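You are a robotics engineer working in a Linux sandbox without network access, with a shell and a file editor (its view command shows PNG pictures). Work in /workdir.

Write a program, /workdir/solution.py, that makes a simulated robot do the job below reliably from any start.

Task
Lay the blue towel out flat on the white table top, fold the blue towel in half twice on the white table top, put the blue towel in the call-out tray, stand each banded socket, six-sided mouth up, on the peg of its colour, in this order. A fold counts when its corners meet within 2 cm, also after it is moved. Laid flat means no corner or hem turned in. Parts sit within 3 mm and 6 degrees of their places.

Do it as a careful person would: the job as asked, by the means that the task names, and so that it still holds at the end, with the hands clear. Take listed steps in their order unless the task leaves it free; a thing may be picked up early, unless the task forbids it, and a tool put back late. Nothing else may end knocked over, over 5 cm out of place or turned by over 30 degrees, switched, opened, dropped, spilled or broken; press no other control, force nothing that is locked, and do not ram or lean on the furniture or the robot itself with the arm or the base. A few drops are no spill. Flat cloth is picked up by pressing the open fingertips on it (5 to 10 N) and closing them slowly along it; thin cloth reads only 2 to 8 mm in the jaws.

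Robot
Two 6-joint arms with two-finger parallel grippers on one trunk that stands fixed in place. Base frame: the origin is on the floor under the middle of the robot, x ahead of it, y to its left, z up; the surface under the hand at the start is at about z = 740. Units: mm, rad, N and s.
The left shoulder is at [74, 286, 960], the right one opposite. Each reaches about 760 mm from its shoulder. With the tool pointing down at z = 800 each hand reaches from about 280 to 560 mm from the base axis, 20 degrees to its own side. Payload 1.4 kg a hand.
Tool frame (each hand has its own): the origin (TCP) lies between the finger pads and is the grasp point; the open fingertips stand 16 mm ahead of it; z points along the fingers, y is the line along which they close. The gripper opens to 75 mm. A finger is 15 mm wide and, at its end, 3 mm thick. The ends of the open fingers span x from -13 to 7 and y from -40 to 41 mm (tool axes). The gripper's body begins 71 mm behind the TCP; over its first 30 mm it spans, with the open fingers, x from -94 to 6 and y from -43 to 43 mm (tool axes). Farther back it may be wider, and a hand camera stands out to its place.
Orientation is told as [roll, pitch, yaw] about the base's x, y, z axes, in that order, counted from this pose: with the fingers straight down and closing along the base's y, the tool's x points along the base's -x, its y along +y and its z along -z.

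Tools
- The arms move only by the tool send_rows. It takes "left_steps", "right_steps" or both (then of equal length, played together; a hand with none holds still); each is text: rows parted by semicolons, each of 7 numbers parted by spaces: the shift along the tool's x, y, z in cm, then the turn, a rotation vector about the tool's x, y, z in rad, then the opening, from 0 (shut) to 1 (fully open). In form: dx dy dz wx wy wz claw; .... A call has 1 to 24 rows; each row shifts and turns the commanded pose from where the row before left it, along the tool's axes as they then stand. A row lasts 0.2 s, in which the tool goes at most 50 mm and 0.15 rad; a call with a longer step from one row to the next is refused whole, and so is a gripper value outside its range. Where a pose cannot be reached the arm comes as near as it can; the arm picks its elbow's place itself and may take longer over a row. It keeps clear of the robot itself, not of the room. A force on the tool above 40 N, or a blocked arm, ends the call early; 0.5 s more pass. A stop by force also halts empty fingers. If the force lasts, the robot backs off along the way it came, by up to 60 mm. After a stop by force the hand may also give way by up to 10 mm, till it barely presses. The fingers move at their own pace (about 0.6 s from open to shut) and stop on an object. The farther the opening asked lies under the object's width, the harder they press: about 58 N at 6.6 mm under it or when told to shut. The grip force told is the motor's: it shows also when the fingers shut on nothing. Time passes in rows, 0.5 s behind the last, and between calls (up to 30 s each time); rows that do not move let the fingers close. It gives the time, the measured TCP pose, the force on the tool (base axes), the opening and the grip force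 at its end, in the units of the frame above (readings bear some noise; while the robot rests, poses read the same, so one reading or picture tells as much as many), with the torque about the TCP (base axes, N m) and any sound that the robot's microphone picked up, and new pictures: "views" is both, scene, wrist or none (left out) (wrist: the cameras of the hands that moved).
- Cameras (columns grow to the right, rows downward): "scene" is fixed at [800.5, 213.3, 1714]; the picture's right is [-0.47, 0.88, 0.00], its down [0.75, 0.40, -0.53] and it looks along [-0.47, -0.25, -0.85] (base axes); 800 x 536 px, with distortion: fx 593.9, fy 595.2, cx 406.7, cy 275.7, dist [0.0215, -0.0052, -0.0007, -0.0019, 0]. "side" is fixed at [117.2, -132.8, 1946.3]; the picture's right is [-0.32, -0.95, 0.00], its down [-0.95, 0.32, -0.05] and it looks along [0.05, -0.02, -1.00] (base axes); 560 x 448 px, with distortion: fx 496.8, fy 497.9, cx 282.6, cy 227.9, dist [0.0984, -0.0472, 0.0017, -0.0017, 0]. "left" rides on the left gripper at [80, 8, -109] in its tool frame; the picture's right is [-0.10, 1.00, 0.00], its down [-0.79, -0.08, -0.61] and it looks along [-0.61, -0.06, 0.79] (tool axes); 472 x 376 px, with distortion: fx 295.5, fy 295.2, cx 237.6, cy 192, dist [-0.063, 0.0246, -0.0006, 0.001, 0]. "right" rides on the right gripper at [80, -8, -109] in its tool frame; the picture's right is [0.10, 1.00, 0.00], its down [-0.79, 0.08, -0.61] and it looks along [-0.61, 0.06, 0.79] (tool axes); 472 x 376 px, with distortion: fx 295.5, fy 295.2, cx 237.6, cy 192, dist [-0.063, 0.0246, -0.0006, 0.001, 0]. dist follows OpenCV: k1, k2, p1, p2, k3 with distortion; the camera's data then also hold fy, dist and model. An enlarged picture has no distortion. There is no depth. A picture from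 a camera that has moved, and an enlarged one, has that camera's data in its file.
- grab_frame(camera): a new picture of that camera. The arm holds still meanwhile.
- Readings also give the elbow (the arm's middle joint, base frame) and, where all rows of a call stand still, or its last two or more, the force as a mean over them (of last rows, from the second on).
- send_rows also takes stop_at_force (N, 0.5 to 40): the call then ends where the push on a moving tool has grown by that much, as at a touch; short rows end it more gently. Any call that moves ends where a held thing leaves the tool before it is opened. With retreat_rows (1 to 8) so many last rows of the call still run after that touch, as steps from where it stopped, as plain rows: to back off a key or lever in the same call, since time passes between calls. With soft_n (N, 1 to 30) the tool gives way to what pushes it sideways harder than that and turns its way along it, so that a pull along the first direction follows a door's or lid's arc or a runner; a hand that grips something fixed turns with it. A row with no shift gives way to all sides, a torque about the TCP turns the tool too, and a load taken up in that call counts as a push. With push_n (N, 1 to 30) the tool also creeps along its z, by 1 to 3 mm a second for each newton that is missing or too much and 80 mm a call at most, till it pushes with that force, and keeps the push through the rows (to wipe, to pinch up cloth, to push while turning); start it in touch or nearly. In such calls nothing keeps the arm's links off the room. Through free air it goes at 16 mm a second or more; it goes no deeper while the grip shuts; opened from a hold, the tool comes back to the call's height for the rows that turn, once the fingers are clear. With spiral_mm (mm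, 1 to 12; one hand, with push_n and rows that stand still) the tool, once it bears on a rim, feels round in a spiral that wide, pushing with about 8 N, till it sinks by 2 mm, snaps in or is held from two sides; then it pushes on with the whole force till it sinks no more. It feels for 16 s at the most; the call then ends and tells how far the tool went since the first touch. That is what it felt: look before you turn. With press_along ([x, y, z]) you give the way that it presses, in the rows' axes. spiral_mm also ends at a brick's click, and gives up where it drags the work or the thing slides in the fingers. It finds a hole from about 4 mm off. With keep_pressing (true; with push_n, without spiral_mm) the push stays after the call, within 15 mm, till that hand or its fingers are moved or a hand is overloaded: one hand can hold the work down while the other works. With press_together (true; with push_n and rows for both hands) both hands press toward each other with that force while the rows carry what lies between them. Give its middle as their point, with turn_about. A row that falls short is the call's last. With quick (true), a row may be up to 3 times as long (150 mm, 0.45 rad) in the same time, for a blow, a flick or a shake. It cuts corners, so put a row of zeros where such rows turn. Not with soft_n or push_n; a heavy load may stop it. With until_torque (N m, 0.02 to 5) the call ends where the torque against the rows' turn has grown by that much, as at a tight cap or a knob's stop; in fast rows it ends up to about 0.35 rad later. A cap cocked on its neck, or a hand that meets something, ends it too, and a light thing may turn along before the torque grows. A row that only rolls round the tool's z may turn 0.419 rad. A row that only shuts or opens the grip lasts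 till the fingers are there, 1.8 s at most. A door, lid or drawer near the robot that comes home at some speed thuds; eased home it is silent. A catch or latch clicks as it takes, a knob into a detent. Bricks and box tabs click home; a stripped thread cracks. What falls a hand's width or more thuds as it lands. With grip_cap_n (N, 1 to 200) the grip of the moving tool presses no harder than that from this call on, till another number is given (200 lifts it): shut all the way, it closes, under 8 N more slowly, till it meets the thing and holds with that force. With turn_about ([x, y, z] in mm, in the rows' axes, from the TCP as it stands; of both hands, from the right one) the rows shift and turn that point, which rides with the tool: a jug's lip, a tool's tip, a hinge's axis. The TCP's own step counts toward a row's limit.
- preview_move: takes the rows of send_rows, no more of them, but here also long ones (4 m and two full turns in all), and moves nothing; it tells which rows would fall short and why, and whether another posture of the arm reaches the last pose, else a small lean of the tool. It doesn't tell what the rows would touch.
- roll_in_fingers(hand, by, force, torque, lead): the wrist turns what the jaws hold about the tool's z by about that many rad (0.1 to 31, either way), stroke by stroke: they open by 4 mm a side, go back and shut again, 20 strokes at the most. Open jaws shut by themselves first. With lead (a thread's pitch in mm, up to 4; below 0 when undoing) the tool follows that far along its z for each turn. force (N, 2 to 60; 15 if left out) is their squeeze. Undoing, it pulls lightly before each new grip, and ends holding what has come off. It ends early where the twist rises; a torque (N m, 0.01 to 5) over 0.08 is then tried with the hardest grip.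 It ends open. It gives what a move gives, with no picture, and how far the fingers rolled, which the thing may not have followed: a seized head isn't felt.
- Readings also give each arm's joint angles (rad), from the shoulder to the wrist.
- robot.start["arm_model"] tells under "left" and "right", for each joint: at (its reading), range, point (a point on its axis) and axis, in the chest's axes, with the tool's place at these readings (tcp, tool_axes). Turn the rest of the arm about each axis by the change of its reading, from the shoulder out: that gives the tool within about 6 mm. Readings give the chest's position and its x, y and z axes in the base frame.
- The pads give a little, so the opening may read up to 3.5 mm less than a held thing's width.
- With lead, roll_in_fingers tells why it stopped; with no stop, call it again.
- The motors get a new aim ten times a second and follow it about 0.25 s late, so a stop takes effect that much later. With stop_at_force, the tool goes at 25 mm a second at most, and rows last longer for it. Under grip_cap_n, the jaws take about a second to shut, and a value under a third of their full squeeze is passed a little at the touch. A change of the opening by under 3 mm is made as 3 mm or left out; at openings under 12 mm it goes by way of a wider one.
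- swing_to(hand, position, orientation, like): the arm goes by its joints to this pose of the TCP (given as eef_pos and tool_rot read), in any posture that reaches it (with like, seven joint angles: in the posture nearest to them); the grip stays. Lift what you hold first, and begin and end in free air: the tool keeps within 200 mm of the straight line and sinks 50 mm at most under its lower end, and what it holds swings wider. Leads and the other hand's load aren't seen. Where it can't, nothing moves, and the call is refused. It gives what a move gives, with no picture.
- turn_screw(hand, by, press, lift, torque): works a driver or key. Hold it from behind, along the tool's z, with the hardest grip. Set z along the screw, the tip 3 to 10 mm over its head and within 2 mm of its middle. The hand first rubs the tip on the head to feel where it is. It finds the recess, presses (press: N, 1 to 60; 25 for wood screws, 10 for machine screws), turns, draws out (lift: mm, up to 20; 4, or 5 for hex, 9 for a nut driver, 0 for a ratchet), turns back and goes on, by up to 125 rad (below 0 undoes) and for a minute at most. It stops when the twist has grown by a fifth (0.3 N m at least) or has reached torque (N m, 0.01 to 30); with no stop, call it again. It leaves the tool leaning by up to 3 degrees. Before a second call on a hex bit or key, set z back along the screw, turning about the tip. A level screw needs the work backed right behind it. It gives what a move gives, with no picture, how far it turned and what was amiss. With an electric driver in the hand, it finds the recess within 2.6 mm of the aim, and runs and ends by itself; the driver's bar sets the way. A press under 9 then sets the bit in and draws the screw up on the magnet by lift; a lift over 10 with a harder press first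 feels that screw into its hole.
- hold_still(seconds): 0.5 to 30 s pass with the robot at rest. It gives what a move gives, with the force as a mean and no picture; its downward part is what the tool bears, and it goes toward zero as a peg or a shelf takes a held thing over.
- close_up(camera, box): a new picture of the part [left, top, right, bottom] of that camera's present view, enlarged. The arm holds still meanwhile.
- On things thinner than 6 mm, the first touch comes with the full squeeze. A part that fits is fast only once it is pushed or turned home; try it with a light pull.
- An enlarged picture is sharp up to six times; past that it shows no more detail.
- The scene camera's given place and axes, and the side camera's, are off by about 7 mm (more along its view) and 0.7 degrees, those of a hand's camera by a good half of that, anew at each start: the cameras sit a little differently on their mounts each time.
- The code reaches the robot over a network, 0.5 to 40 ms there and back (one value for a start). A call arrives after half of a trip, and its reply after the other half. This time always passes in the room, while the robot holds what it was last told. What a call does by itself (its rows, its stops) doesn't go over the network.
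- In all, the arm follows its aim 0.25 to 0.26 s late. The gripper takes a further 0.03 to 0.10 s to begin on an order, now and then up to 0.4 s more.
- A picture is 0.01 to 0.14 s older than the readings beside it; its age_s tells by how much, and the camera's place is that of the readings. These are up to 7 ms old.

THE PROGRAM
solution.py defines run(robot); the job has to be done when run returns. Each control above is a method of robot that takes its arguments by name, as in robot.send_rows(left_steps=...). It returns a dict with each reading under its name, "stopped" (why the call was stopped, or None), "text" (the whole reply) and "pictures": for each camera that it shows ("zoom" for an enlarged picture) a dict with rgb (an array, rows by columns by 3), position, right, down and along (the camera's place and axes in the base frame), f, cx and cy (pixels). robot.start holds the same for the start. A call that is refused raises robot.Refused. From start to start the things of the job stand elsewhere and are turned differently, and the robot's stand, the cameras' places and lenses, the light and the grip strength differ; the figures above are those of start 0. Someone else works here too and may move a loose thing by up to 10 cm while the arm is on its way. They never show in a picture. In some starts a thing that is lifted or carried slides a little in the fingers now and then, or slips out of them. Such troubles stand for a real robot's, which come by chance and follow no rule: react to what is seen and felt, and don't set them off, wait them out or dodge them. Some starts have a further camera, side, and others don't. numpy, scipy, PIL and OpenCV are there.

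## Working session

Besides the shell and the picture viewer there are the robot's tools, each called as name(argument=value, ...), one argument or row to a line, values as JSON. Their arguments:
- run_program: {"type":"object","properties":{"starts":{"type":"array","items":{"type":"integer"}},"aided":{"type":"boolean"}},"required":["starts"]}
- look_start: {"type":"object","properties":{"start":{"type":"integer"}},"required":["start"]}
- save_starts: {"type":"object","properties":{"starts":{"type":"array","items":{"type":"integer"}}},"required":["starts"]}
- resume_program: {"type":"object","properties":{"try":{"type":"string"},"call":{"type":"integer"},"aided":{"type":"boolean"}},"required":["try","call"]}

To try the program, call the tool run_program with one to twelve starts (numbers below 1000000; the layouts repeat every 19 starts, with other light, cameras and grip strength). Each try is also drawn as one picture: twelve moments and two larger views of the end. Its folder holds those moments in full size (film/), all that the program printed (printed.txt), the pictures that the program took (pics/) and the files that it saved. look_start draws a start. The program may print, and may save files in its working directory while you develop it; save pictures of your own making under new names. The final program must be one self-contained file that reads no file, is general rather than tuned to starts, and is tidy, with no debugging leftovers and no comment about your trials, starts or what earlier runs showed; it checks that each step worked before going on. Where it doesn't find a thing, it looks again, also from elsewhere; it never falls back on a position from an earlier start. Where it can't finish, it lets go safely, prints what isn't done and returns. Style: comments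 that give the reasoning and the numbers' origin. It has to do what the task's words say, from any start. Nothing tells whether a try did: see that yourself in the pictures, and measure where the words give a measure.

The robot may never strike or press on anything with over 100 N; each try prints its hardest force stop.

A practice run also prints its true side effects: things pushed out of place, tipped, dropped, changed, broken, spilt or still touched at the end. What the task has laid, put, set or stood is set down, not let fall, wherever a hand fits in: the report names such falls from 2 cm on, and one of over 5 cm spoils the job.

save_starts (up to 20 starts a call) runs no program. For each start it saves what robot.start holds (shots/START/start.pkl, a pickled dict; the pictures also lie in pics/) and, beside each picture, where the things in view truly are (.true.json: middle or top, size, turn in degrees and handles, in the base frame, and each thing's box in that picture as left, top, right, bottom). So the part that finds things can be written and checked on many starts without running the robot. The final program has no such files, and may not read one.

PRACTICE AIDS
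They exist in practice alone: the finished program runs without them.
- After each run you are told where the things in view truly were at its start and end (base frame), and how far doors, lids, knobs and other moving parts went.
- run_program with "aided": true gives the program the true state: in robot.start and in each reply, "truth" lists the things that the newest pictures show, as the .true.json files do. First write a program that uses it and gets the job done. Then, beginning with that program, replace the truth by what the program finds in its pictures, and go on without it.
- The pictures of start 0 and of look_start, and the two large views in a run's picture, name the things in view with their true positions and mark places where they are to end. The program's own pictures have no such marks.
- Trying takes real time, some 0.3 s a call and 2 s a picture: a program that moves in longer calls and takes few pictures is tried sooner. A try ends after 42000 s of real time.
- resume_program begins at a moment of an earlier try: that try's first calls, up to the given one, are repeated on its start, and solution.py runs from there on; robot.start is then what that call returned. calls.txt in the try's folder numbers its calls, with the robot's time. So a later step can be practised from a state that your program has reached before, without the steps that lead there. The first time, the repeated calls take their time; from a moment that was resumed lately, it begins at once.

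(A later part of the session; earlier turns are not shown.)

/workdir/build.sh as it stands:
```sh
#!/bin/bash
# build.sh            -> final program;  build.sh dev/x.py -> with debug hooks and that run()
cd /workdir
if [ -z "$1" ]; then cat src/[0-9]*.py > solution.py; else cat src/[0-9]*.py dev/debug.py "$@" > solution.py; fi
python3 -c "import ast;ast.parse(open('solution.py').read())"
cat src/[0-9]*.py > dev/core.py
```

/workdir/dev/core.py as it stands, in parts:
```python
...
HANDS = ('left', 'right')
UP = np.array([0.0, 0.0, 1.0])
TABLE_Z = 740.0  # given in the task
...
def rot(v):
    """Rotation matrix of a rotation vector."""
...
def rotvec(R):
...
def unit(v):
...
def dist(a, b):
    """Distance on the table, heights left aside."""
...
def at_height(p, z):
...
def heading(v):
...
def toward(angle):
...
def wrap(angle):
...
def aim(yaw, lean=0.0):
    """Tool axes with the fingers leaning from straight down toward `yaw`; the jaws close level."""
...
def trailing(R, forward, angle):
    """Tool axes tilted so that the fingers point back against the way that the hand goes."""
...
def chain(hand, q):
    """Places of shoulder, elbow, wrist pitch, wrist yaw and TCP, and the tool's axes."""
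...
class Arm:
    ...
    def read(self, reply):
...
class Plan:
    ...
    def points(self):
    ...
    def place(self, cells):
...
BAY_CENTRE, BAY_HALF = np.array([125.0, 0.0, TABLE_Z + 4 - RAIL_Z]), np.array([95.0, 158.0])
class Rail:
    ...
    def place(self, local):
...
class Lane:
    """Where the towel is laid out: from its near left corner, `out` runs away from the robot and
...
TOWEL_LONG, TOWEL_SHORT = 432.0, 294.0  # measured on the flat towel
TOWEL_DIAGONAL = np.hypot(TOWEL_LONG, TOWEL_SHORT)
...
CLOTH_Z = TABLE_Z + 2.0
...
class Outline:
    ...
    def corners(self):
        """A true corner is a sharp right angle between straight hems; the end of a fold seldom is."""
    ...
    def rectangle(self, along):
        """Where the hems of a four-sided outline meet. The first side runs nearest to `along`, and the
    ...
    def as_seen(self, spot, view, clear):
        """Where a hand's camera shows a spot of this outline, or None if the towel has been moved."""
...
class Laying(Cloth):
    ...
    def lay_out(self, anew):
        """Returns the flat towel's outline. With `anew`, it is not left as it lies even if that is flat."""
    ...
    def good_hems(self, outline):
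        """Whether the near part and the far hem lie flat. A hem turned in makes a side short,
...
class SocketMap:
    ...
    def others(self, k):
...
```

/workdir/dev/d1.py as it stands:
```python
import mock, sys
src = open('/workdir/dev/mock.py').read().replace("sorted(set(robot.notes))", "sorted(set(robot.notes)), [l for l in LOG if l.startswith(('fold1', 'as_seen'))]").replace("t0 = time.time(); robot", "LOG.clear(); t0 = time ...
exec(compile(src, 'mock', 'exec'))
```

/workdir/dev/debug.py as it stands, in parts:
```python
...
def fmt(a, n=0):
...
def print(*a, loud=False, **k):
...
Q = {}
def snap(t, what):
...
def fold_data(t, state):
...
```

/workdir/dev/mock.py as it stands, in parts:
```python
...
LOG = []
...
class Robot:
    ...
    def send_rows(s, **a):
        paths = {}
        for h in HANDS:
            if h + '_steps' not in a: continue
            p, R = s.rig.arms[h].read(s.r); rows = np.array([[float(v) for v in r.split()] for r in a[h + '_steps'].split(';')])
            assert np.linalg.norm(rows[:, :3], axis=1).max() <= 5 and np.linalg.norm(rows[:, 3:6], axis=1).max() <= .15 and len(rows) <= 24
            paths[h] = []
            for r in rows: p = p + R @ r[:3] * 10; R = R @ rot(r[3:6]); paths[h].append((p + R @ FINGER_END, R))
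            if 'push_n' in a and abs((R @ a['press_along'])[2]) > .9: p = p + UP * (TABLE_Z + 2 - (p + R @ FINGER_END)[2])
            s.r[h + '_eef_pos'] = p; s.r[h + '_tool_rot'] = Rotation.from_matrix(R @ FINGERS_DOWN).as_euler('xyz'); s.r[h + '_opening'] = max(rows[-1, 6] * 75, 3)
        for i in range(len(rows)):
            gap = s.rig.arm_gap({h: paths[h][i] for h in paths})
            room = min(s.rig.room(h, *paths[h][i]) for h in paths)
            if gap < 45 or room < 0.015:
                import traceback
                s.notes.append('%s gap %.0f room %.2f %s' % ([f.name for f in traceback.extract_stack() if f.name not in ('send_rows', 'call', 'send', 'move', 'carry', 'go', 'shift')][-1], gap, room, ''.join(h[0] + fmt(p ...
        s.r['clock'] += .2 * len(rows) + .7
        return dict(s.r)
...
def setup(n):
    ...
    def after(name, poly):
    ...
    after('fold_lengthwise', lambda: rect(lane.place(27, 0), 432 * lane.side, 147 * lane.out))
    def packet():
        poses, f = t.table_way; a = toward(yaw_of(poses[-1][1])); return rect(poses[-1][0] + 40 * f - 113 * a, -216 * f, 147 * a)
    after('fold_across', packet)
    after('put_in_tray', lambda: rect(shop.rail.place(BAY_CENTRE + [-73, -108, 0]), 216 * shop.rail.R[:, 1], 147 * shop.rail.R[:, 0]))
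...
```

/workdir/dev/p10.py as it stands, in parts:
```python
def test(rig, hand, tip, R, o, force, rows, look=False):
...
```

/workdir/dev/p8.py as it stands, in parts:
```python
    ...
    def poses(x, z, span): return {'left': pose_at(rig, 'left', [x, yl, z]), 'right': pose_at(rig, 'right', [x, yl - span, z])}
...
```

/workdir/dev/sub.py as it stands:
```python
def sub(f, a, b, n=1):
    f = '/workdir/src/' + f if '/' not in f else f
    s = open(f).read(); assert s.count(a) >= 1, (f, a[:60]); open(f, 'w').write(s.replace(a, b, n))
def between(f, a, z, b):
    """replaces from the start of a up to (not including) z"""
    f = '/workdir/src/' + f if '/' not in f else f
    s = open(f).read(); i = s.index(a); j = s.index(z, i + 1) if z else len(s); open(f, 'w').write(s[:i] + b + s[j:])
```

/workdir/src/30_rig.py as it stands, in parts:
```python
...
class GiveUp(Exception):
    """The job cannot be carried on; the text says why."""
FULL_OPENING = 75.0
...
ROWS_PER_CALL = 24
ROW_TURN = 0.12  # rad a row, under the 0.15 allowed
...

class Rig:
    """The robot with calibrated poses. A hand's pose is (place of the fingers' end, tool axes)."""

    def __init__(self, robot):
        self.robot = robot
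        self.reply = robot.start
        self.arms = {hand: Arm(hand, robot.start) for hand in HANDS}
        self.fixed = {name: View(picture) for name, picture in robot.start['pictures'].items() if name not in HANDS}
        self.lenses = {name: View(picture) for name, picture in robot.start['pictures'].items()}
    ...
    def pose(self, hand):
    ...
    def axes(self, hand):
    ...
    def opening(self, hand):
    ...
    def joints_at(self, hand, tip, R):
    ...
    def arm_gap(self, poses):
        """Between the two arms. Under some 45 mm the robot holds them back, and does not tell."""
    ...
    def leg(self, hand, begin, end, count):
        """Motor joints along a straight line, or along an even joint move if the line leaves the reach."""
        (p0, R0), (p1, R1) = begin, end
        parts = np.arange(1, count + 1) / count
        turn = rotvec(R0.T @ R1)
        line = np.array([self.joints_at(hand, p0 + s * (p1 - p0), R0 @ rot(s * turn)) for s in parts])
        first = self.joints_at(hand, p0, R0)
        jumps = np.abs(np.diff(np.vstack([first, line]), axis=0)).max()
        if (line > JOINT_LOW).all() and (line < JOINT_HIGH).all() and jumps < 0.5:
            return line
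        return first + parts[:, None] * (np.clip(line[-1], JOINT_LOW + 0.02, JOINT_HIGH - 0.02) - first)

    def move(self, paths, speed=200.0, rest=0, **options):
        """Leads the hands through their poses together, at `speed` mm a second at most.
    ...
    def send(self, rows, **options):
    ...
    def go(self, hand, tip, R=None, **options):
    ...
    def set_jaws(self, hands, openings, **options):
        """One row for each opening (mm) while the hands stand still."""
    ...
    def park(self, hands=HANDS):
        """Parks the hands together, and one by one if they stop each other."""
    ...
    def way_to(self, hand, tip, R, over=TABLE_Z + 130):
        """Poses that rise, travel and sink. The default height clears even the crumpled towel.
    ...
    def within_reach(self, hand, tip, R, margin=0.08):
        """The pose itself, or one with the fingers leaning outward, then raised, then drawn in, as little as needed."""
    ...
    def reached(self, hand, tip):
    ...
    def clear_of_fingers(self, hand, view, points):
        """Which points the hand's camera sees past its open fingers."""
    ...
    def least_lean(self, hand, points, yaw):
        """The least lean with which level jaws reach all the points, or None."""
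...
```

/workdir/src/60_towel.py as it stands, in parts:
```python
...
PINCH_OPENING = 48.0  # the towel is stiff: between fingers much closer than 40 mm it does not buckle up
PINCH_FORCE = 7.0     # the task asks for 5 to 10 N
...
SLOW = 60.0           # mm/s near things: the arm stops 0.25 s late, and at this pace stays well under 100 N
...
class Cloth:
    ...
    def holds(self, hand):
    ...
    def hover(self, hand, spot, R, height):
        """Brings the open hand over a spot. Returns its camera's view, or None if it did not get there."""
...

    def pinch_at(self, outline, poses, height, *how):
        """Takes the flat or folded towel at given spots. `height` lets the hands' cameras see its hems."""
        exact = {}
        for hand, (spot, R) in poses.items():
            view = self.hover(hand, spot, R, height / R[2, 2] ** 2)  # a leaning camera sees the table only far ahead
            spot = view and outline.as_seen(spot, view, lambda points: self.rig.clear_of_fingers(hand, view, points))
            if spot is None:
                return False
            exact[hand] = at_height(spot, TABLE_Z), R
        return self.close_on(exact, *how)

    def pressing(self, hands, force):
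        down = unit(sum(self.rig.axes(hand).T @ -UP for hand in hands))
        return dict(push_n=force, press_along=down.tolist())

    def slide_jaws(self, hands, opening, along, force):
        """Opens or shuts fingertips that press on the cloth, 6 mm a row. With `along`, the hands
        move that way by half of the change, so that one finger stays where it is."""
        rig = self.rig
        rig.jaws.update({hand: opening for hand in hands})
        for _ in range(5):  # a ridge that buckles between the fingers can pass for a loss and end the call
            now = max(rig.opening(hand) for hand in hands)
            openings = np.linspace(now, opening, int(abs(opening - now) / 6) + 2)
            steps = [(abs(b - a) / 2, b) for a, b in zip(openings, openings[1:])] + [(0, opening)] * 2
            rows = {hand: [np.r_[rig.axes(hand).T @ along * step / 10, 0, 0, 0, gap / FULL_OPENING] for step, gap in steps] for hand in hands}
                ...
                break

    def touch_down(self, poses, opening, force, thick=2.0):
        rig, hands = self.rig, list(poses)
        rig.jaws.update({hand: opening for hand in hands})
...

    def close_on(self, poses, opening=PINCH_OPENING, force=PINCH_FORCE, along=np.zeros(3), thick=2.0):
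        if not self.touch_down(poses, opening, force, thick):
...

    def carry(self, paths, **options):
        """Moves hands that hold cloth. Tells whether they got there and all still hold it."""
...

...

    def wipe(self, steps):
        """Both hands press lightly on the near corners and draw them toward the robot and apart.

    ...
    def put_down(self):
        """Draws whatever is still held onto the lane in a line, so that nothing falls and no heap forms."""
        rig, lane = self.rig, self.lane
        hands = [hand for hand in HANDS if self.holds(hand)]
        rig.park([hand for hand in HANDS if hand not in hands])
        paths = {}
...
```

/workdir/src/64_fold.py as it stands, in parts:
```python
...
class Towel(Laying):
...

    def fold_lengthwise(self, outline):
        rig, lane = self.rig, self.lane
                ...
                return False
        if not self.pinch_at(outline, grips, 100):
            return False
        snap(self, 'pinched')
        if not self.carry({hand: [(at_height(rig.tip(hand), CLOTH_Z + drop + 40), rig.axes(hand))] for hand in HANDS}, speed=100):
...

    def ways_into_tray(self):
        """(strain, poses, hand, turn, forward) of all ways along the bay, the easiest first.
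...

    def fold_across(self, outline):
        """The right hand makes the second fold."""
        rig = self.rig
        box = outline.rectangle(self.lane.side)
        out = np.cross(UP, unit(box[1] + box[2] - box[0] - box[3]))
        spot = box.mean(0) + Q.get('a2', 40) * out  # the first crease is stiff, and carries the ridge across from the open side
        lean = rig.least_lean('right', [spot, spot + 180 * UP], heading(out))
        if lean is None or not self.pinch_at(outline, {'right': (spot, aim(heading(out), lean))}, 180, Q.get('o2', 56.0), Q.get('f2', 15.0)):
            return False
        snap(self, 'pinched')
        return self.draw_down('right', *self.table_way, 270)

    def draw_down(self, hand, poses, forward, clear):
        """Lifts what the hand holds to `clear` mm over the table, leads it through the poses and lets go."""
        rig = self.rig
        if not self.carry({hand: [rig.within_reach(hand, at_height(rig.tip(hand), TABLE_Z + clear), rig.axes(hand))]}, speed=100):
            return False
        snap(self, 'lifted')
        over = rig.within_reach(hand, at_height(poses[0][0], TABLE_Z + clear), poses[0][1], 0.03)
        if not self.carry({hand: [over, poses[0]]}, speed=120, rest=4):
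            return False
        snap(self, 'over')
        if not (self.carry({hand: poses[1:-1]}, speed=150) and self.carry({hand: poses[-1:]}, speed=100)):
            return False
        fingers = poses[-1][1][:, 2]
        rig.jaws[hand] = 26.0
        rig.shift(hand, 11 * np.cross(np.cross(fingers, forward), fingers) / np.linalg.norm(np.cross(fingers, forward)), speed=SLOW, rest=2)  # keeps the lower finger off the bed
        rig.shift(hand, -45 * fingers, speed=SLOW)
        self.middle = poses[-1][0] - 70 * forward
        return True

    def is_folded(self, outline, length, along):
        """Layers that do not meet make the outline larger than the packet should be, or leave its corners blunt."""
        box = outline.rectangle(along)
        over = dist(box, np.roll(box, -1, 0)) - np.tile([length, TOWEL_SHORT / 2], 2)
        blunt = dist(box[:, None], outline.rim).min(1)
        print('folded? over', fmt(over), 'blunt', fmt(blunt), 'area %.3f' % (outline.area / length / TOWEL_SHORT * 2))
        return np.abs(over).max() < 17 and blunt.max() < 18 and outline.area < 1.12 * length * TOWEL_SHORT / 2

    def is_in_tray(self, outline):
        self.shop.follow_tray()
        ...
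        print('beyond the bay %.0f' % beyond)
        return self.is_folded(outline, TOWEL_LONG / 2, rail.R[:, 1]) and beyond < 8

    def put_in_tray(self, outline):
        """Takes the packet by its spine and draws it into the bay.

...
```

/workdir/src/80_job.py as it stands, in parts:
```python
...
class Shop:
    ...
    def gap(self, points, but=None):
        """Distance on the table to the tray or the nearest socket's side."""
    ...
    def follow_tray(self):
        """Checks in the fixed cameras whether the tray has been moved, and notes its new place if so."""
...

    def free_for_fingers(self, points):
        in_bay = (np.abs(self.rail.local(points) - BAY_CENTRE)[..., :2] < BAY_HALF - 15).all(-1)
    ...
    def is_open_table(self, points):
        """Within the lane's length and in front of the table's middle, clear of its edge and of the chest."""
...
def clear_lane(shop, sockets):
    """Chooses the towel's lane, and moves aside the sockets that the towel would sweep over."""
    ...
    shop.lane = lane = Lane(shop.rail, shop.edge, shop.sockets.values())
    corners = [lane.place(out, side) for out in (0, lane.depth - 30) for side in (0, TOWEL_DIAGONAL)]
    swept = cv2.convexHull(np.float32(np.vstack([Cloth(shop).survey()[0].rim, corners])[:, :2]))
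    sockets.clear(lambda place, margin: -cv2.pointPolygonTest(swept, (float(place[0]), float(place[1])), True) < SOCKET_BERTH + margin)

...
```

```bash
cd /workdir; python3 - <<'E'
import sys; sys.path.insert(0,'dev')
from sub import *
# --- rig: bounded subdivision, clipped gripper value
between('src/30_rig.py',"            while True:\n                count = max(1","        rows = {hand: [np.r_[a[1].T","""            for _ in range(4):  # where the joints lead, the hand goes farther than the straight line
                count = int(np.clip(np.ceil(count * over), 1, 100))
                legs = {hand: [(points[4], R) for points, R in (chain(hand, q) for q in self.leg(hand, *ends[hand], count))]
                        for hand in paths}
                over = max(row_share(a, b) for hand in paths for a, b in zip(poses[hand][-1:] + legs[hand], legs[hand]))
                if over <= 1:
                    break
            for step in range(count):
                parts = int(np.ceil(max(row_share(poses[hand][-1], legs[hand][step]) for hand in paths) + 1e-6))
                for hand in paths:
                    poses[hand] += [between(poses[hand][-1], legs[hand][step], (part + 1) / parts) for part in range(parts)]
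""")
E
grep -n "def between" -A8 dev/sub.py; sed -n '/def move/,/def go/p' src/30_rig.py
```

```text
4:def between(f, a, z, b):
5-    """replaces from the start of a up to (not including) z"""
6-    f = '/workdir/src/' + f if '/' not in f else f
7-    s = open(f).read(); i = s.index(a); j = s.index(z, i + 1) if z else len(s); open(f, 'w').write(s[:i] + b + s[j:])
    def move(self, paths, speed=200.0, rest=0, **options):
        """Leads the hands through their poses together, at `speed` mm a second at most.

        Each move starts from the measured pose, so what the soft joints fell short of before is
        made good. Returns the last reply; its "stopped" tells if the move ended early.
        """
        paths = {hand: [self.pose(hand)] + [self.within_reach(hand, *pose, margin=0.0) for pose in path] for hand, path in paths.items()}
        poses = {hand: [self.arms[hand].read(self.reply)] for hand in paths}
        scale = 3 if options.get('quick') else 1
        for k in range(1, max(map(len, paths.values()))):
            ends = {hand: (path[min(k - 1, len(path) - 1)], path[min(k, len(path) - 1)]) for hand, path in paths.items()}
            count, over = 1, max(max(np.linalg.norm(b[0] - a[0]) / (0.2 * speed),
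                                     np.linalg.norm(rotvec(a[1].T @ b[1])) / ROW_TURN / scale) for a, b in ends.values())
            for _ in range(4):  # where the joints lead, the hand goes farther than the straight line
                count = int(np.clip(np.ceil(count * over), 1, 100))
                legs = {hand: [(points[4], R) for points, R in (chain(hand, q) for q in self.leg(hand, *ends[hand], count))]
                        for hand in paths}
                over = max(row_share(a, b) for hand in paths for a, b in zip(poses[hand][-1:] + legs[hand], legs[hand]))
                if over <= 1:
                    break
            for step in range(count):
                parts = int(np.ceil(max(row_share(poses[hand][-1], legs[hand][step]) for hand in paths) + 1e-6))
                for hand in paths:
                    poses[hand] += [between(poses[hand][-1], legs[hand][step], (part + 1) / parts) for part in range(parts)]
        rows = {hand: [np.r_[a[1].T @ (b[0] - a[0]) / 10, rotvec(a[1].T @ b[1]), self.jaws[hand] / FULL_OPENING]
                       for a, b in zip(chain_, chain_[1:] + chain_[-1:] * rest)] for hand, chain_ in poses.items()}
        return self.send(rows, **options)

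    def send(self, rows, **options):
        count, self.at_rest = len(next(iter(rows.values()))), False
        for first in range(0, count, ROWS_PER_CALL):
            steps = {hand + '_steps': ';'.join(' '.join('%.5f' % v for v in row) for row in part[first:first + ROWS_PER_CALL])
                     for hand, part in rows.items()}
            reply = self.call('send_rows', **steps, **options)
            if reply['stopped']:
                break
        return reply

    def go(self, hand, tip, R=None, **options):
```

```bash
cd /workdir; python3 - <<'E'
import sys; sys.path.insert(0,'dev')
from sub import *
sub('30_rig.py',"        scale = 3 if options.get('quick') else 1\n","")
sub('30_rig.py'," / ROW_TURN / scale)"," / ROW_TURN)")
sub('30_rig.py',"[between(poses[hand][-1], legs[hand][step], (part + 1) / parts) for","[pose_between(poses[hand][-1], legs[hand][step], (part + 1) / parts) for")
sub('30_rig.py',"class Rig:","""def pose_between(a, b, share):
    return a[0] + share * (b[0] - a[0]), a[1] @ rot(share * rotvec(a[1].T @ b[1]))


def row_share(a, b):
    \"\"\"How much of a row's 50 mm and 0.15 rad a step takes.\"\"\"
    return max(np.linalg.norm(b[0] - a[0]) / 49, np.linalg.norm(rotvec(a[1].T @ b[1])) / 0.147)


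class Rig:""")
sub('30_rig.py',"""        (p0, R0), (p1, R1) = begin, end
        parts = np.arange(1, count + 1) / count
        turn = rotvec(R0.T @ R1)
        line = np.array([self.joints_at(hand, p0 + s * (p1 - p0), R0 @ rot(s * turn)) for s in parts])
        first = self.joints_at(hand, p0, R0)
""","""        parts = np.arange(1, count + 1) / count
        line = np.array([self.joints_at(hand, *pose_between(begin, end, share)) for share in parts])
        first = self.joints_at(hand, *begin)
""")
sub('30_rig.py',"' '.join('%.5f' % v for v in row) for row in part[first:first + ROWS_PER_CALL])",
"' '.join('%.5f' % v for v in (*row[:6], np.clip(row[6], 0, 1)))\n                                                for row in part[first:first + ROWS_PER_CALL])")
between('60_towel.py',"    def pinch_at(","    def pressing(",'''    def aim_at(self, outline, poses, height):
        """Corrects poses on the flat or folded towel by the hands' cameras, which see its hems from `height`.
        None if the towel no longer lies as it was seen."""
        exact = {}
        for hand, (spot, R) in poses.items():
            view = self.hover(hand, spot, R, height / R[2, 2] ** 2)  # a leaning camera sees the table only far ahead
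            spot = view and outline.as_seen(spot, view, lambda points: self.rig.clear_of_fingers(hand, view, points))
            if spot is None:
                return None
            exact[hand] = at_height(spot, TABLE_Z), R
        return exact

''')
between('60_towel.py',"    def slide_jaws(","    def touch_down(",'''    def slide_jaws(self, hands, opening, force, motion=lambda R, a, b: np.zeros(6)):
        """Opens or shuts fingertips that press on the cloth, 6 mm a row. `motion` gives the hand's shift
        and turn in the base's axes while the opening goes from a to b."""
        rig = self.rig
        rig.jaws.update({hand: opening for hand in hands})
        for _ in range(5):  # a ridge that buckles between the fingers can pass for a loss and end the call
            now = max(rig.opening(hand) for hand in hands)
            openings = np.r_[np.linspace(now, opening, int(abs(opening - now) / 6) + 2), opening, opening]
            rows = {hand: [] for hand in hands}
            for hand in hands:
                R = rig.axes(hand)
                for a, b in zip(openings, openings[1:]):
                    shift, turn = np.split(motion(R, a, b), 2)
                    rows[hand].append(np.r_[R.T @ shift / 10, R.T @ turn, b / FULL_OPENING])
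                    R = rot(turn) @ R
            if 'left the tool' not in (rig.send(rows, **self.pressing(hands, force))['stopped'] or ''):
                break

''')
sub('60_towel.py',"motion=lambda R, a, b: np.zeros(6)","motion=lambda a, b: np.zeros(6)")
sub('60_towel.py',"np.split(motion(R, a, b), 2)","np.split(motion(a, b), 2)")
between('60_towel.py',"    def close_on(","    def carry(",'''    def close_on(self, poses, opening=PINCH_OPENING, force=PINCH_FORCE, thick=2.0, **motion):
        if not self.touch_down(poses, opening, force, thick):
            return False
        rig = self.rig
        self.slide_jaws(list(poses), 0, force, **motion)
        return self.carry({hand: [(at_height(rig.tip(hand), spot[2] + 25 + thick), rig.axes(hand) if motion else R)]
                           for hand, (spot, R) in poses.items()}, speed=100)

''')
sub('60_towel.py',"""        hands = [hand for hand in HANDS if self.holds(hand)]
        rig.park([hand""","""        if all(map(self.holds, HANDS)) and np.linalg.norm(rig.tip('left') - rig.tip('right')) < 220:  # too close to move side by side
            self.back_off('left')
        hands = [hand for hand in HANDS if self.holds(hand)]
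        rig.park([hand""")
sub('60_towel.py',"    def wipe(self","""    def back_off(self, hand):
        \"\"\"Opens the fingers and draws them out of the cloth the way they point.\"\"\"
        self.rig.set_jaws(hand, [30] * 2)
        self.rig.shift(hand, -90 * self.rig.axes(hand)[:, 2], speed=120)

    def wipe(self""")
between('64_fold.py',"TURNS = ","    def fold_lengthwise(",'''PACKET_LONG, PACKET_WIDE = TOWEL_LONG / 2, TOWEL_SHORT / 2
HEM_GRIP = 24.0   # from the long hems to the middle of the pinch for the second fold
CLAMP_DEEP = 45.0  # how far the left fingers reach over the hanging hems
CLAMP_LOW = 172.0  # and how far under the right ones they shut: the corners hang 186 to 203 mm deep
SCOOP_OPENING, SCOOP_DEEP = 55.0, 35.0
SCOOP_ASIDE = 35.0  # from the spine's middle toward the open side, so that the pull runs to the corners


def scoop_tilt(opening):
    """Keeps the outer fingertip on the table while the inner one bears on four layers."""
    return 4 / max(opening, 11.5)


def packet_at(corner, facing):
    """The twice folded towel's corners. `corner` is that of the open layers, and the spine lies toward `facing`."""
    right = np.cross(facing, UP)
    return np.array([corner + PACKET_LONG * a * facing + PACKET_WIDE * b * right for a, b in ((0, 1), (1, 1), (1, 0), (0, 0))])


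class Towel(Laying):
    """A fold is made by pinching the towel along its middle and lifting it: the ridge becomes the crease,
    and the halves hang corner to corner. Then it is laid on the table again."""

    def __init__(self, shop):
        super().__init__(shop)
        self.facing = None  # where the packet's spine points

    def fold_into_tray(self):
        """Takes the towel from state to state. A step that has left it as it lay is tried again;
        if that does not help, or if a step has spoilt it, it is laid out anew."""
        steps = self.fold_lengthwise, self.fold_across, self.put_in_tray
        states = (lambda outline: all(self.good_hems(outline)),
                  lambda outline: self.is_folded(outline, TOWEL_LONG, self.lane.side),
                  lambda outline: self.is_folded(outline, PACKET_LONG, self.facing),
                  self.is_in_tray)
        outline, done, tries = self.lay_out(False), 0, 0
        while done < len(steps):
            made = steps[done](outline)
            self.put_down()
            outline = self.survey()[0]
            print('STEP', done, made); fold_data(self, done + made)
            if made and states[done + 1](outline):
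                done, tries = done + 1, 0
            elif tries < 2 and states[done](outline):
                tries += 1
            else:
                outline, done, tries = self.lay_out(True), 0, 0

''')
sub('64_fold.py',"""        if not self.pinch_at(outline, grips, 100):
            return False
""","""        grips = self.aim_at(outline, grips, 100)
        if not (grips and self.close_on(grips)):
            return False
""")
between('64_fold.py',"    def ways_into_tray(","    def is_folded(",'''    def fold_across(self, outline):
        """The right hand lifts the strip by the middle of its long hems. Left to hang free, the four corners
        would fan out, so the left hand strokes them together and holds them till the packet lies on the table."""
        rig = self.rig
        box = outline.rectangle(self.lane.side)
        out = np.cross(UP, unit(box[1] + box[2] - box[0] - box[3]))
        spot = (box[2] + box[3]) / 2 - HEM_GRIP * out
        corner, self.facing = self.packet_place()
        held, inward = self.hanging_pose(corner)
        lean = rig.least_lean('right', [spot, spot + 180 * UP], heading(out))
        grip = lean is not None and self.aim_at(outline, {'right': (spot, aim(heading(out), lean))}, 180)
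        if not (grip and self.close_on(grip, Q.get('o2', 56.0), Q.get('f2', 15.0))):  # two layers take more to buckle
            return False
        snap(self, 'pinched')
        lifted = rig.within_reach('right', at_height(rig.tip('right'), TABLE_Z + 260), rig.axes('right'))
        if not (self.carry({'right': [lifted]}, speed=100) and self.carry({'right': [held]}, speed=120, rest=4)):
            return False
        snap(self, 'hung')
        if not self.clamp_corners(inward):
            return False
        snap(self, 'clamped')
        offset = rig.tip('left') - rig.tip('right')
        paths = self.bridge_poses(corner, self.facing, -offset[2], offset @ inward)[1]
        if not (self.carry({hand: path[:3] for hand, path in paths.items()}, speed=100)
                and self.carry({hand: path[3:] for hand, path in paths.items()}, speed=SLOW)):
            return False
        snap(self, 'laid')
        rig.jaws['right'] = 30.0
        rig.shift('right', 13 * self.facing, speed=SLOW, rest=2)
        rig.shift('right', 60 * UP)
        rig.jaws['left'] = 14.0  # the lower finger stays where it is, and is then drawn out from under the packet
        rig.shift('left', 5 * rig.axes('left')[:, 1] * np.sign(rig.axes('left')[2, 1]), rest=2)
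        rig.shift('left', 70 * np.cross(UP, self.facing) + 6 * UP, speed=SLOW)
        rig.shift('left', 80 * UP)
        self.middle = packet_at(corner, self.facing).mean(0)
        return True

    @staticmethod
    def clamp_poses(held, inward):
        """The left hand's way to the hanging hems, and down along them."""
        top = held + (CLAMP_DEEP - HEM_GRIP) * inward - 80 * UP  # lower than this, the layers have begun to part
        return [(tip, aim(heading(inward), np.pi / 2)) for tip in (top - 110 * inward, top, at_height(top, held[2] - CLAMP_LOW))]

    def hanging_pose(self, near):
        """The right hand's pose that leaves both arms most room, and the way that the left fingers then point."""
        rig, best = self.rig, (-np.inf, None, None)
        for out, side, yaw in product(range(90, 280, 30), range(20, 420, 40), np.arange(-1.9, -1.0, 0.15)):
            held = at_height(self.lane.place(out, side), 1095), aim(yaw + np.pi)
            poses = self.clamp_poses(held[0], toward(yaw))
            room = 300 * min([rig.room('right', *held)] + [rig.room('left', *pose) for pose in poses])
            if room - dist(held[0], near) / 30 > best[0]:
                worth = min(room, rig.arm_gap({'left': poses[1], 'right': held})) - dist(held[0], near) / 30
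                best = max(best, (worth, held, toward(yaw)), key=lambda choice: choice[0])
        print('hanging', '%.0f' % best[0], fmt(best[1][0]), '%.2f' % heading(best[2]))
        return best[1:]

    def clamp_corners(self, inward):
        rig = self.rig
        before, top, low = self.clamp_poses(rig.tip('right'), inward)
        rig.jaws['left'] = FULL_OPENING
        rig.move({'left': rig.way_to('left', *before)}, speed=240)
        rig.go('left', *top, speed=100, rest=1)
        if self.holds('right') and rig.reached('left', top[0]):
            rig.set_jaws('left', [50, 30, 12, 12, 12])  # four layers are 8 mm thick, and slide through this slot
            rig.go('left', *low, speed=SLOW, rest=1)
            rig.set_jaws('left', [0, 0, 0])
        if not self.holds('left'):
            self.back_off('left')
        return all(map(self.holds, HANDS))

    def bridge_poses(self, corner, facing, length=CLAMP_LOW, aside=CLAMP_DEEP - HEM_GRIP):
        """Strain and poses with which the hands lower the packet like a drawbridge, hinged at the clamped corners.

        The left fingers end up over and under the layers, slanting just enough for the gripper to clear the table.
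        """
        rig, right = self.rig, np.cross(facing, UP)
        hinge = at_height(corner + 31 * facing + 67 * right, TABLE_Z + 6)  # the hems swing out toward the left hand as they hang
        paths, strain = {hand: [] for hand in HANDS}, 0.0
        for angle, up, slant in ((0.35, 110, 0.1), (0.7, 60, 0.35), (1.0, 22, 0.5), (1.3, 4, 0.55), (1.5, 2, 0.55)):
            clamp = hinge + up * UP, rot(facing * slant) @ rot(-right * min(1.5 * angle, np.pi / 2)) @ aim(heading(right), np.pi / 2)
            tip = clamp[0] + length * rot(-right * angle) @ UP - aside * right
            trails = np.arange(min(angle, 0.4), -0.7, -0.1)
            for trail in trails:
                spine = tip, trailing(aim(heading(-right) - 0.15 * (angle < 1)), facing, trail)
                room = min(rig.room('left', *clamp), rig.room('right', *spine))
                if room > 0.05 or rig.room('left', *clamp) <= 0.05:
                    break
            strain += (trails[0] - trail) / 2 + 10 * (room <= 0.05) + max(65 - rig.arm_gap({'left': clamp, 'right': spine}), 0) / 15
            paths['left'].append(clamp)
            paths['right'].append(spine)
        return strain, paths

    def packet_place(self):
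        """Corner and facing of the packet's place, from which it is easiest to draw into the tray."""
        shop, choices = self.shop, []
        for out, side, yaw in product(range(40, 240, 25), range(-150, 240, 25), np.arange(0, 1.3, 0.15)):
            corner, facing = self.lane.place(out, side), toward(yaw)
            box = packet_at(corner, facing)
            rim = np.vstack([np.linspace(a, b, 6) for a, b in zip(box, np.roll(box, -1, 0))] + [box[1:3] + 30 * facing])
            if shop.gap(rim).min() > 25 and shop.is_open_table(rim).all():
                choices.append((self.drag_way(box)[0], corner, facing))
        best = (np.inf, None, None)
        for strain, corner, facing in sorted(choices, key=lambda choice: choice[0]):
            if strain < best[0]:
                strain += self.bridge_poses(corner, facing)[0]
            if strain < best[0]:
                best = min(best, (strain + self.drag_plan(packet_at(corner, facing))[0], corner, facing), key=lambda choice: choice[0])
        if best[0] > 10:
            raise GiveUp('there is no place on the table from which the folded towel can be taken to the tray')
        print('packet', '%.2f' % best[0], fmt(best[1]), '%.2f' % heading(best[2]))
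        return best[1:]

    def drag_way(self, box):
        """Strain and points of the fingers' way from the packet's spine over the tray's near rim into the bay.

        The packet follows like a trailer; it should have come into line when it passes the rim.
        """
        rail = self.shop.rail
        facing, forward = unit(box[1] + box[2] - box[0] - box[3]), self.shop.into_bay()
        grip = (box[1] + box[2]) / 2 + SCOOP_ASIDE * np.cross(UP, facing) - (SCOOP_DEEP + 15) * facing
        wall = at_height(rail.place(BAY_CENTRE) - BAY_HALF[1] * forward + 20 * np.cross(UP, forward), TABLE_Z)
        first = np.clip((grip - wall) @ forward / 2, -150, -45)
        last = PACKET_LONG - SCOOP_DEEP + 22
        # The rim is 28 mm high, and the spine droops beside the fingers.
        points = [wall + run * forward + up * UP for run, up in ((first, 45), (-20, 52), (20, 56), (90, 52), (last - 20, 42), (last, 22))]
        tail, strain = grip - 110 * facing, abs(wrap(heading(points[0] - grip) - heading(facing))) + dist(grip, wall) / 500
        for tip in np.vstack([np.linspace(a, b, 8) for a, b in zip([grip] + points, points[:4])]):
            tail = tip - 110 * unit(at_height(tip - tail, 0))
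            strain += min([dist(tail, place) for place in self.shop.sockets.values()] + [np.inf]) < 115
        return strain + 6 * abs(wrap(heading(tip - tail) - heading(forward))), points

    def drag_plan(self, box):
        """Strain, hand, pose for the scoop, and poses into the bay."""
        rig, forward, best = self.rig, self.shop.into_bay(), (np.inf, None, None, None)
        facing, points = unit(box[1] + box[2] - box[0] - box[3]), self.drag_way(box)[1]
        spot = (box[1] + box[2]) / 2 + SCOOP_ASIDE * np.cross(UP, facing) - (SCOOP_DEEP - SCOOP_OPENING / 2) * facing
        for hand, turn in product(HANDS, (-np.pi / 2, np.pi / 2)):
            for lean in (0, 0.1, -0.1, 0.2, -0.2, 0.3, -0.3, 0.4, -0.4, 0.5, 0.6):
                first, last = (trailing(aim(heading(facing) + turn, lean), facing, scoop_tilt(opening)) for opening in (SCOOP_OPENING, 0))
                if min(rig.room(hand, spot, first), rig.room(hand, spot + 120 * UP, first), rig.room(hand, spot - 45 * facing, last)) > 0.06:
                    # Turned a little further, the hand offsets the pull's being off centre.
                    poses = [rig.within_reach(hand, point, trailing(aim(heading(forward) + turn + 0.1), forward, 0.3), 0.05) for point in points]
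                    miss = max(np.linalg.norm(pose[0] - point) + 100 * (rig.room(hand, *pose) < 0.05) for pose, point in zip(poses, points))
                    strain = 4 * abs(lean) + miss / 10 + max(np.arccos(-pose[1][2, 2]) for pose in poses)
                    best = min(best, (strain, hand, (spot, first), poses), key=lambda choice: choice[0])
                    break
        return best

    def put_in_tray(self, outline):
        """Scoops up the packet's spine and draws it over the rim. The rest stays flat, so the layers keep their places.

        The inner finger pins the layers while the outer one runs under them from the bare table.
        The hand follows by more than half of the jaws' stroke, as a taut top layer would be drawn off the others.
        """
        rig = self.rig
        self.shop.follow_tray()
        box = outline.rectangle(self.facing)
        facing, forward = unit(box[1] + box[2] - box[0] - box[3]), self.shop.into_bay()
        strain, hand, grip, poses = self.drag_plan(box)
        grip = strain < 10 and self.aim_at(outline, {hand: grip}, 120)
        print('into tray', hand, '%.2f %.2f' % (strain, self.drag_way(box)[0]), poses and fmt([np.arccos(-p[1][2, 2]) for p in poses], 2))
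        if not (grip and self.close_on(grip, SCOOP_OPENING, 8.0, 8.0, motion=lambda a, b: np.r_[
                0.7 * (b - a) * facing, (scoop_tilt(b) - scoop_tilt(a)) * np.cross(UP, facing)])):
            return False
        snap(self, 'scooped')
        if not self.carry({hand: poses}, speed=80):
            return False
        snap(self, 'dragged')
        R = rig.axes(hand)
        ahead = 25 * R[:, 1] * np.sign(R[:, 1] @ forward)
        rig.jaws[hand] = 50.0  # the outer finger makes way for the spine to unroll, and must not sink in doing so
        rig.shift(hand, at_height(ahead, abs(ahead[2])), speed=SLOW, rest=2)
        rig.shift(hand, 20 * UP - 50 * R[:, 2], speed=SLOW)
        self.middle, self.facing = poses[-1][0] - 70 * forward, forward
        return True

''')
between('64_fold.py',"    def put_in_tray(self, outline):\n        \"\"\"Takes the packet by its spine",None,"")
sub('64_fold.py',"self.is_folded(outline, TOWEL_LONG / 2, rail.R[:, 1])","self.is_folded(outline, PACKET_LONG, rail.R[:, 1])")
sub('80_job.py',"    def free_for_fingers(","""    def into_bay(self):
        \"\"\"The bay's long axis, pointing away from the lane.\"\"\"
        return self.rail.R[:, 1] * np.sign(self.rail.R[:, 1] @ (self.rail.origin - self.lane.place(0, TOWEL_LONG / 2)))

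    def free_for_fingers(""")
sub('80_job.py',"""    corners = [lane.place(out, side) for out in (0, lane.depth - 30) for side in (0, TOWEL_DIAGONAL)]
""","""    corners = [lane.place(out, side) for out in (0, lane.depth - 30) for side in (0, TOWEL_DIAGONAL)]
    corners.append(shop.rail.place(BAY_CENTRE) - BAY_HALF[1] * shop.into_bay())
""")
E
python3 - <<'E'
s=open('/workdir/src/64_fold.py').read().rstrip('\n')+'\n'; open('/workdir/src/64_fold.py','w').write(s)
E
./build.sh dev/p32.py; cat > dev/t42.py <<'E'
from mock import *
for n in map(int, sys.argv[1:]):
    robot, rig, shop = setup(n); rig.park()
    c = np.array(rig.T['blue towel']['corners']); rig.poly = at_height(cv2.boxPoints(cv2.minAreaRect(np.float32(c[:, :2]))), CLOTH_Z)
    class S:
        survey = lambda s, w: None
        def clear(s, test):
            s.k = [k for k, p in shop.sockets.items() if test(p, 0)]
            for k in s.k: del shop.sockets[k]
    s = S(); clear_lane(shop, s); t = Towel(shop); LOG.clear(); t0 = time.time()
    try: corner, facing = t.packet_place()
    except GiveUp: print(n, 'none'); continue
    t1 = time.time(); t.hanging_pose(corner); box = packet_at(corner, facing); p = t.drag_plan(box)
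    print(n, 'moved', len(s.k), *LOG, 'way %.2f bridge %.2f plan %.2f' % (t.drag_way(box)[0], t.bridge_poses(corner, facing)[0], p[0]), p[1], 'lean %.2f' % np.arccos(-p[2][1][2, 2]), '%.0f+%.0fs' % (t1 - t0, time.time() - t1), flush=True)
E
cd dev; python3 t42.py 0 1 16 2 11 12 7 5 10
```

```text
0 moved 2 packet 2.57 [282,-288,742] 0.75 hanging -99 [309,-300,1095] -1.15 way 1.69 bridge 0.45 plan 0.43 right lean 0.07 23+3s
1 moved 2 packet 2.60 [282,-278,742] 0.75 hanging -99 [309,-290,1095] -1.15 way 1.73 bridge 0.45 plan 0.43 right lean 0.07 33+3s
16 moved 1 packet 2.60 [282,-278,742] 0.75 hanging -99 [309,-290,1095] -1.15 way 1.73 bridge 0.45 plan 0.43 right lean 0.07 36+3s
2 moved 1 packet 2.77 [295,-150,742] 1.20 hanging -100 [295,-220,1095] -1.15 way 1.13 bridge 1.33 plan 0.30 left lean 0.07 85+4s
11 moved 0 packet 2.77 [295,-150,742] 1.20 hanging -100 [295,-220,1095] -1.15 way 1.13 bridge 1.33 plan 0.30 left lean 0.07 87+4s
12 moved 0 packet 2.77 [295,-150,742] 1.20 hanging -100 [295,-220,1095] -1.15 way 1.13 bridge 1.33 plan 0.30 left lean 0.07 82+4s
7 moved 0 packet 1.90 [297,-316,742] 0.60 hanging -98 [300,-331,1095] -1.45 way 0.57 bridge 0.55 plan 0.78 right lean 0.07 24+2s
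5 moved 0 packet 2.12 [260,-325,742] 0.30 hanging -99 [285,-310,1095] -1.75 way 1.02 bridge 0.40 plan 0.69 right lean 0.07 40+3s
10 moved 0 packet 1.90 [297,-316,742] 0.60 hanging -98 [300,-331,1095] -1.45 way 0.57 bridge 0.55 plan 0.78 right lean 0.07 22+2s
```

```bash
cd /workdir; cat > dev/t43.py <<'E'
from mock import *
robot, rig, shop = setup(7)
for z in (1095, 1050, 1020):
  for S in ((339,-246),(380,-200),(420,-250),(380,-300),(420,-150)):
    out=[]
    for yaw in (-1.75,-1.45,-1.15):
        h = rig.within_reach('right', np.array([*S, z], float), aim(yaw+np.pi)); P = Towel.clamp_poses(h[0], toward(yaw))
        out.append('lean%.2f L%.2f g%.0f' % (np.arccos(-h[1][2,2]), min(rig.room('left',*p) for p in P), rig.arm_gap(dict(left=P[1], right=h))))
    print(z, S, *out, sep=' | ')
E
cd dev; python3 t43.py
```

```text
1095 | (339, -246) | lean0.40 L0.49 g72 | lean0.40 L0.51 g63 | lean0.35 L0.47 g55
1095 | (380, -200) | lean0.40 L0.35 g72 | lean0.40 L0.48 g68 | lean0.35 L0.42 g59
1095 | (420, -250) | lean0.40 L0.39 g72 | lean0.35 L0.67 g63 | lean0.35 L0.61 g54
1095 | (380, -300) | lean0.35 L0.52 g68 | lean0.35 L0.73 g59 | lean0.35 L0.68 g50
1095 | (420, -150) | lean0.45 L0.21 g73 | lean0.40 L0.46 g71 | lean0.40 L0.39 g60
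1050 | (339, -246) | lean0.25 L0.38 g71 | lean0.20 L0.38 g69 | lean0.20 L0.35 g64
1050 | (380, -200) | lean0.25 L0.35 g71 | lean0.25 L0.36 g70 | lean0.20 L0.30 g66
1050 | (420, -250) | lean0.25 L0.38 g71 | lean0.25 L0.38 g66 | lean0.20 L0.38 g63
1050 | (380, -300) | lean0.20 L0.38 g70 | lean0.20 L0.38 g66 | lean0.20 L0.38 g61
1050 | (420, -150) | lean0.30 L0.07 g72 | lean0.25 L0.07 g71 | lean0.25 L0.07 g65
1020 | (339, -246) | lean0.10 L0.08 g70 | lean0.10 L0.08 g69 | lean0.10 L0.08 g69
1020 | (380, -200) | lean0.15 L0.08 g70 | lean0.15 L0.08 g70 | lean0.10 L0.08 g69
1020 | (420, -250) | lean0.15 L0.08 g70 | lean0.15 L0.08 g70 | lean0.15 L0.08 g66
1020 | (380, -300) | lean0.10 L0.08 g70 | lean0.10 L0.08 g69 | lean0.10 L0.08 g68
1020 | (420, -150) | lean0.20 L-0.23 g71 | lean0.20 L-0.23 g70 | lean0.15 L-0.23 g70
```

```bash
cd /workdir; python3 - <<'E'
import sys; sys.path.insert(0,'dev')
from sub import *
between('64_fold.py',"        rig, best = self.rig, (-np.inf, None, None)\n        for out, side, yaw in product(range(90","        print('hanging'","""        rig, best = self.rig, (-np.inf, None, None)
        for out, side, yaw in product(range(110, 240, 40), range(20, 420, 50), (-1.6, -1.45, -1.3)):
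            held = rig.within_reach('right', at_height(self.lane.place(out, side), 1060), aim(yaw + np.pi))
            poses = self.clamp_poses(held[0], toward(yaw))
            room = min(rig.room('left', *pose) for pose in poses)
            worth = min(200 * room, rig.arm_gap({'left': poses[1], 'right': held})) - dist(held[0], near) / 30
            best = max(best, (worth, held, toward(yaw)), key=lambda choice: choice[0])
""")
between('64_fold.py',"        paths, strain = {hand: [] for hand in HANDS}, 0.0","        return strain, paths","""        paths, strain = {hand: [] for hand in HANDS}, 0.0
        for angle, up, slant in ((1.5, 2, 0.55), (1.3, 4, 0.55), (1.0, 22, 0.5), (0.7, 60, 0.35), (0.35, 110, 0.1)):
            clamp = hinge + up * UP, rot(facing * slant) @ rot(-right * min(1.5 * angle, np.pi / 2)) @ aim(heading(right), np.pi / 2)
            strain += 10 * (rig.room('left', *clamp) < 0.05)
            if strain > most:
                break
            tip = clamp[0] + length * rot(-right * angle) @ UP - aside * right
            trails = np.arange(min(angle, 0.4), -0.7, -0.15)
            spines = ((trail, (tip, trailing(aim(heading(-right) - 0.15 * (angle < 1)), facing, trail))) for trail in trails)
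            trail, spine = next((choice for choice in spines if rig.room('right', *choice[1]) > 0.05), (-20, (tip, aim(heading(-right)))))
            strain += (trails[0] - trail) / 2 + max(65 - rig.arm_gap({'left': clamp, 'right': spine}), 0) / 15
            paths['left'].insert(0, clamp)
            paths['right'].insert(0, spine)
""")
sub('64_fold.py',"def bridge_poses(self, corner, facing, length=CLAMP_LOW, aside=CLAMP_DEEP - HEM_GRIP):","def bridge_poses(self, corner, facing, length=CLAMP_LOW, aside=CLAMP_DEEP - HEM_GRIP, most=np.inf):")
sub('64_fold.py',"hinged at the clamped corners.\n","hinged at the clamped corners.\n        The poses are left unfinished if the strain passes `most`.\n")
sub('64_fold.py',"strain += self.bridge_poses(corner, facing)[0]","strain += self.bridge_poses(corner, facing, most=min(best[0], 10) - strain)[0]")
sub('64_fold.py',"""            if strain < best[0]:
                best = min(best, (strain + self.drag""","""            if strain + 0.3 < min(best[0], 10):  # the way into the tray adds that much at least
                best = min(best, (strain + self.drag""")
sub('64_fold.py',"range(40, 240, 25), range(-150, 240, 25), np.arange(0, 1.3, 0.15)","range(40, 240, 30), range(-150, 240, 30), np.arange(0.1, 1.4, 0.2)")
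E
./build.sh dev/p32.py; cd dev;  python3 t42.py 0 16 2 12 7 5
```

```text
0 moved 2 packet 2.62 [290,-312,742] 0.70 hanging 67 [326,-278,1060] -1.60 way 1.74 bridge 0.45 plan 0.43 right lean 0.07 3+11s
16 moved 1 packet 2.65 [290,-302,742] 0.70 hanging 68 [326,-268,1060] -1.60 way 1.77 bridge 0.45 plan 0.43 right lean 0.07 3+10s
2 moved 1 packet 2.60 [305,-180,742] 1.10 hanging 69 [315,-220,1060] -1.60 way 1.02 bridge 0.88 plan 0.70 left lean 0.12 18+4s
12 moved 0 packet 2.60 [305,-180,742] 1.10 hanging 69 [315,-220,1060] -1.60 way 1.02 bridge 0.88 plan 0.70 left lean 0.12 20+4s
7 moved 0 packet 2.07 [283,-309,742] 0.50 hanging 68 [297,-261,1060] -1.60 way 0.76 bridge 0.53 plan 0.78 right lean 0.07 7+16s
5 moved 0 packet 2.43 [265,-310,742] 0.30 hanging 67 [305,-270,1060] -1.60 way 1.21 bridge 0.53 plan 0.69 right lean 0.07 9+24s
```

```bash
cd /workdir; python3 - <<'E'
import sys; sys.path.insert(0,'dev')
from sub import *
sub('64_fold.py',"""        for out, side, yaw in product(range(110, 240, 40), range(20, 420, 50), (-1.6, -1.45, -1.3)):
            held = rig.within_reach('right', at_height(self.lane.place(out, side), 1060), aim(yaw + np.pi))
""","""        spots = [self.lane.place(out, side) for out in range(110, 240, 40) for side in range(20, 420, 50)]
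        for spot, yaw in product(sorted(spots, key=lambda spot: dist(spot, near))[:12], (-1.6, -1.45)):
            held = rig.within_reach('right', at_height(spot, 1060), aim(yaw + np.pi))
""")
between('dev/mock.py',"    def packet():","    after('fold_across'","    def packet(): return packet_at(*t.packet_place())\n")
E
./build.sh dev/p32.py; cd dev; (python3 mock.py 1 7 &  python3 mock.py 11 5; wait) 2>&1 | cut -c1-700
```

```text
1 blu+37 | ora+187 | plan 0s | any 14 | low 29 | hem 32 | out 9 | near 27 | in 16 | wipe 24 | thwise 34 | across 51 | n_tray 26 
     ['fold_across gap 33 room 0.33 l[314,-285,910]', 'park gap 38 room 0.08 r[486,-198,828]'] 16s
7 plan 0s | any 14 | low 28 | hem 32 | out 9 | near 27 | in 15 | wipe 0 | thwise 34 | across 50 | n_tray 25 
     ['fold_across gap 84 room 0.00 l[311,-298,810]', 'fold_across gap 99 room 0.00 l[317,-309,769]', 'let_go gap 150 room 0.01 l[254,-203,827]'] 21s
11 plan 0s | any 16 | low 29 | hem 32 | out 9 | near 27 | in 16 | wipe 24 | thwise 34 | across 52 | n_tray 28 
     ['fold_across gap 24 room 0.05 l[320,-155,907]', 'fold_across gap 95 room 0.01 r[445,-7,825]', 'park gap 25 room 0.05 r[445,-7,834]'] 48s
5 plan 0s | any 14 | low 29 | hem 30 | out 9 | near 27 | in 14 | wipe 24 | thwise 35 | across 51 | n_tray 24 
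     [] 29s
```

```bash
cd /workdir; cat > dev/t44.py <<'E'
from mock import *
def show(n, corner, yaw):
    robot, rig, shop = setup(n); rig.park(); shop.sockets = {}; shop.lane = Lane(shop.rail, shop.edge, []); t = Towel(shop)
    corner, facing = np.array([*corner, 742.]), toward(yaw)
    held, inward = t.hanging_pose(corner); P = t.bridge_poses(corner, facing)[1]
    P = dict(left=[t.clamp_poses(held[0], inward)[2]] + P['left'], right=[held] + P['right']); out = []
    for k in range(5):
        for s in (0, .5):
            p = {h: pose_between(P[h][k], P[h][k + 1], s) for h in HANDS}
            out.append('%.0f/%.2f/%.2f' % (rig.arm_gap(p), rig.room('left', *p['left']), rig.room('right', *p['right'])))
    print(n, yaw, *out); print('   R', [fmt(p[1][:, 2], 1) for p in P['right']])
show(1, (290,-302), .7); show(11, (305,-180), 1.1); show(7, (283,-309), .5)
E
cd dev; python3 t44.py
```

```text
1 0.7 121/0.48/0.09 113/0.29/0.10 106/0.29/0.09 89/0.28/0.13 79/0.25/0.15 75/0.27/0.17 77/0.28/0.13 73/0.25/0.13 68/0.19/0.14 72/0.18/0.16
   R ['[0.2,0.0,-1.0]', '[0.1,0.1,-1.0]', '[-0.1,-0.1,-1.0]', '[-0.2,-0.2,-1.0]', '[-0.2,-0.2,-1.0]', '[-0.3,-0.3,-0.9]']
11 1.1 121/0.35/0.09 114/0.14/0.11 106/0.29/0.06 89/0.30/0.16 78/0.30/0.19 75/0.27/0.15 76/0.23/0.10 67/0.18/0.12 68/0.14/0.09 65/0.14/0.13
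   R ['[0.2,0.1,-1.0]', '[0.0,0.1,-1.0]', '[0.0,0.0,-1.0]', '[-0.0,-0.1,-1.0]', '[-0.1,-0.2,-1.0]', '[-0.1,-0.2,-1.0]']
7 0.5 121/0.42/0.11 113/0.31/0.13 105/0.29/0.10 89/0.27/0.13 79/0.22/0.14 75/0.24/0.15 77/0.25/0.14 73/0.25/0.22 68/0.19/0.23 72/0.18/0.19
   R ['[0.3,0.0,-1.0]', '[0.1,0.0,-1.0]', '[-0.1,-0.0,-1.0]', '[-0.2,-0.1,-1.0]', '[-0.2,-0.1,-1.0]', '[-0.3,-0.2,-0.9]']
```

```bash
cd /workdir; python3 - <<'E'
import sys; sys.path.insert(0,'dev')
from sub import *
sub('dev/mock.py',"[f.name for f in traceback.extract_stack()","[f.name + ':' + f.line[:38] for f in traceback.extract_stack()")
E
cd dev; (python3 mock.py 1 &  python3 mock.py 7; wait) 2>&1 | grep gap | cut -c1-700
```

```text
     ["fold_across:rig.shift('left', 80 * UP) gap 33 room 0.33 l[314,-285,910]", 'park:self.move({hand: self.way_to(hand, *se gap 38 room 0.08 r[486,-198,828]'] 15s
     ["fold_across:rig.shift('left', 70 * np.cross(UP, se gap 99 room 0.00 l[317,-309,769]", "fold_across:rig.shift('left', 80 * UP) gap 84 room 0.00 l[311,-298,810]", 'let_go:rig.shift(hands, UP * 50, speed=120) gap 150 room 0.01 l[254,-203,827]'] 19s
```

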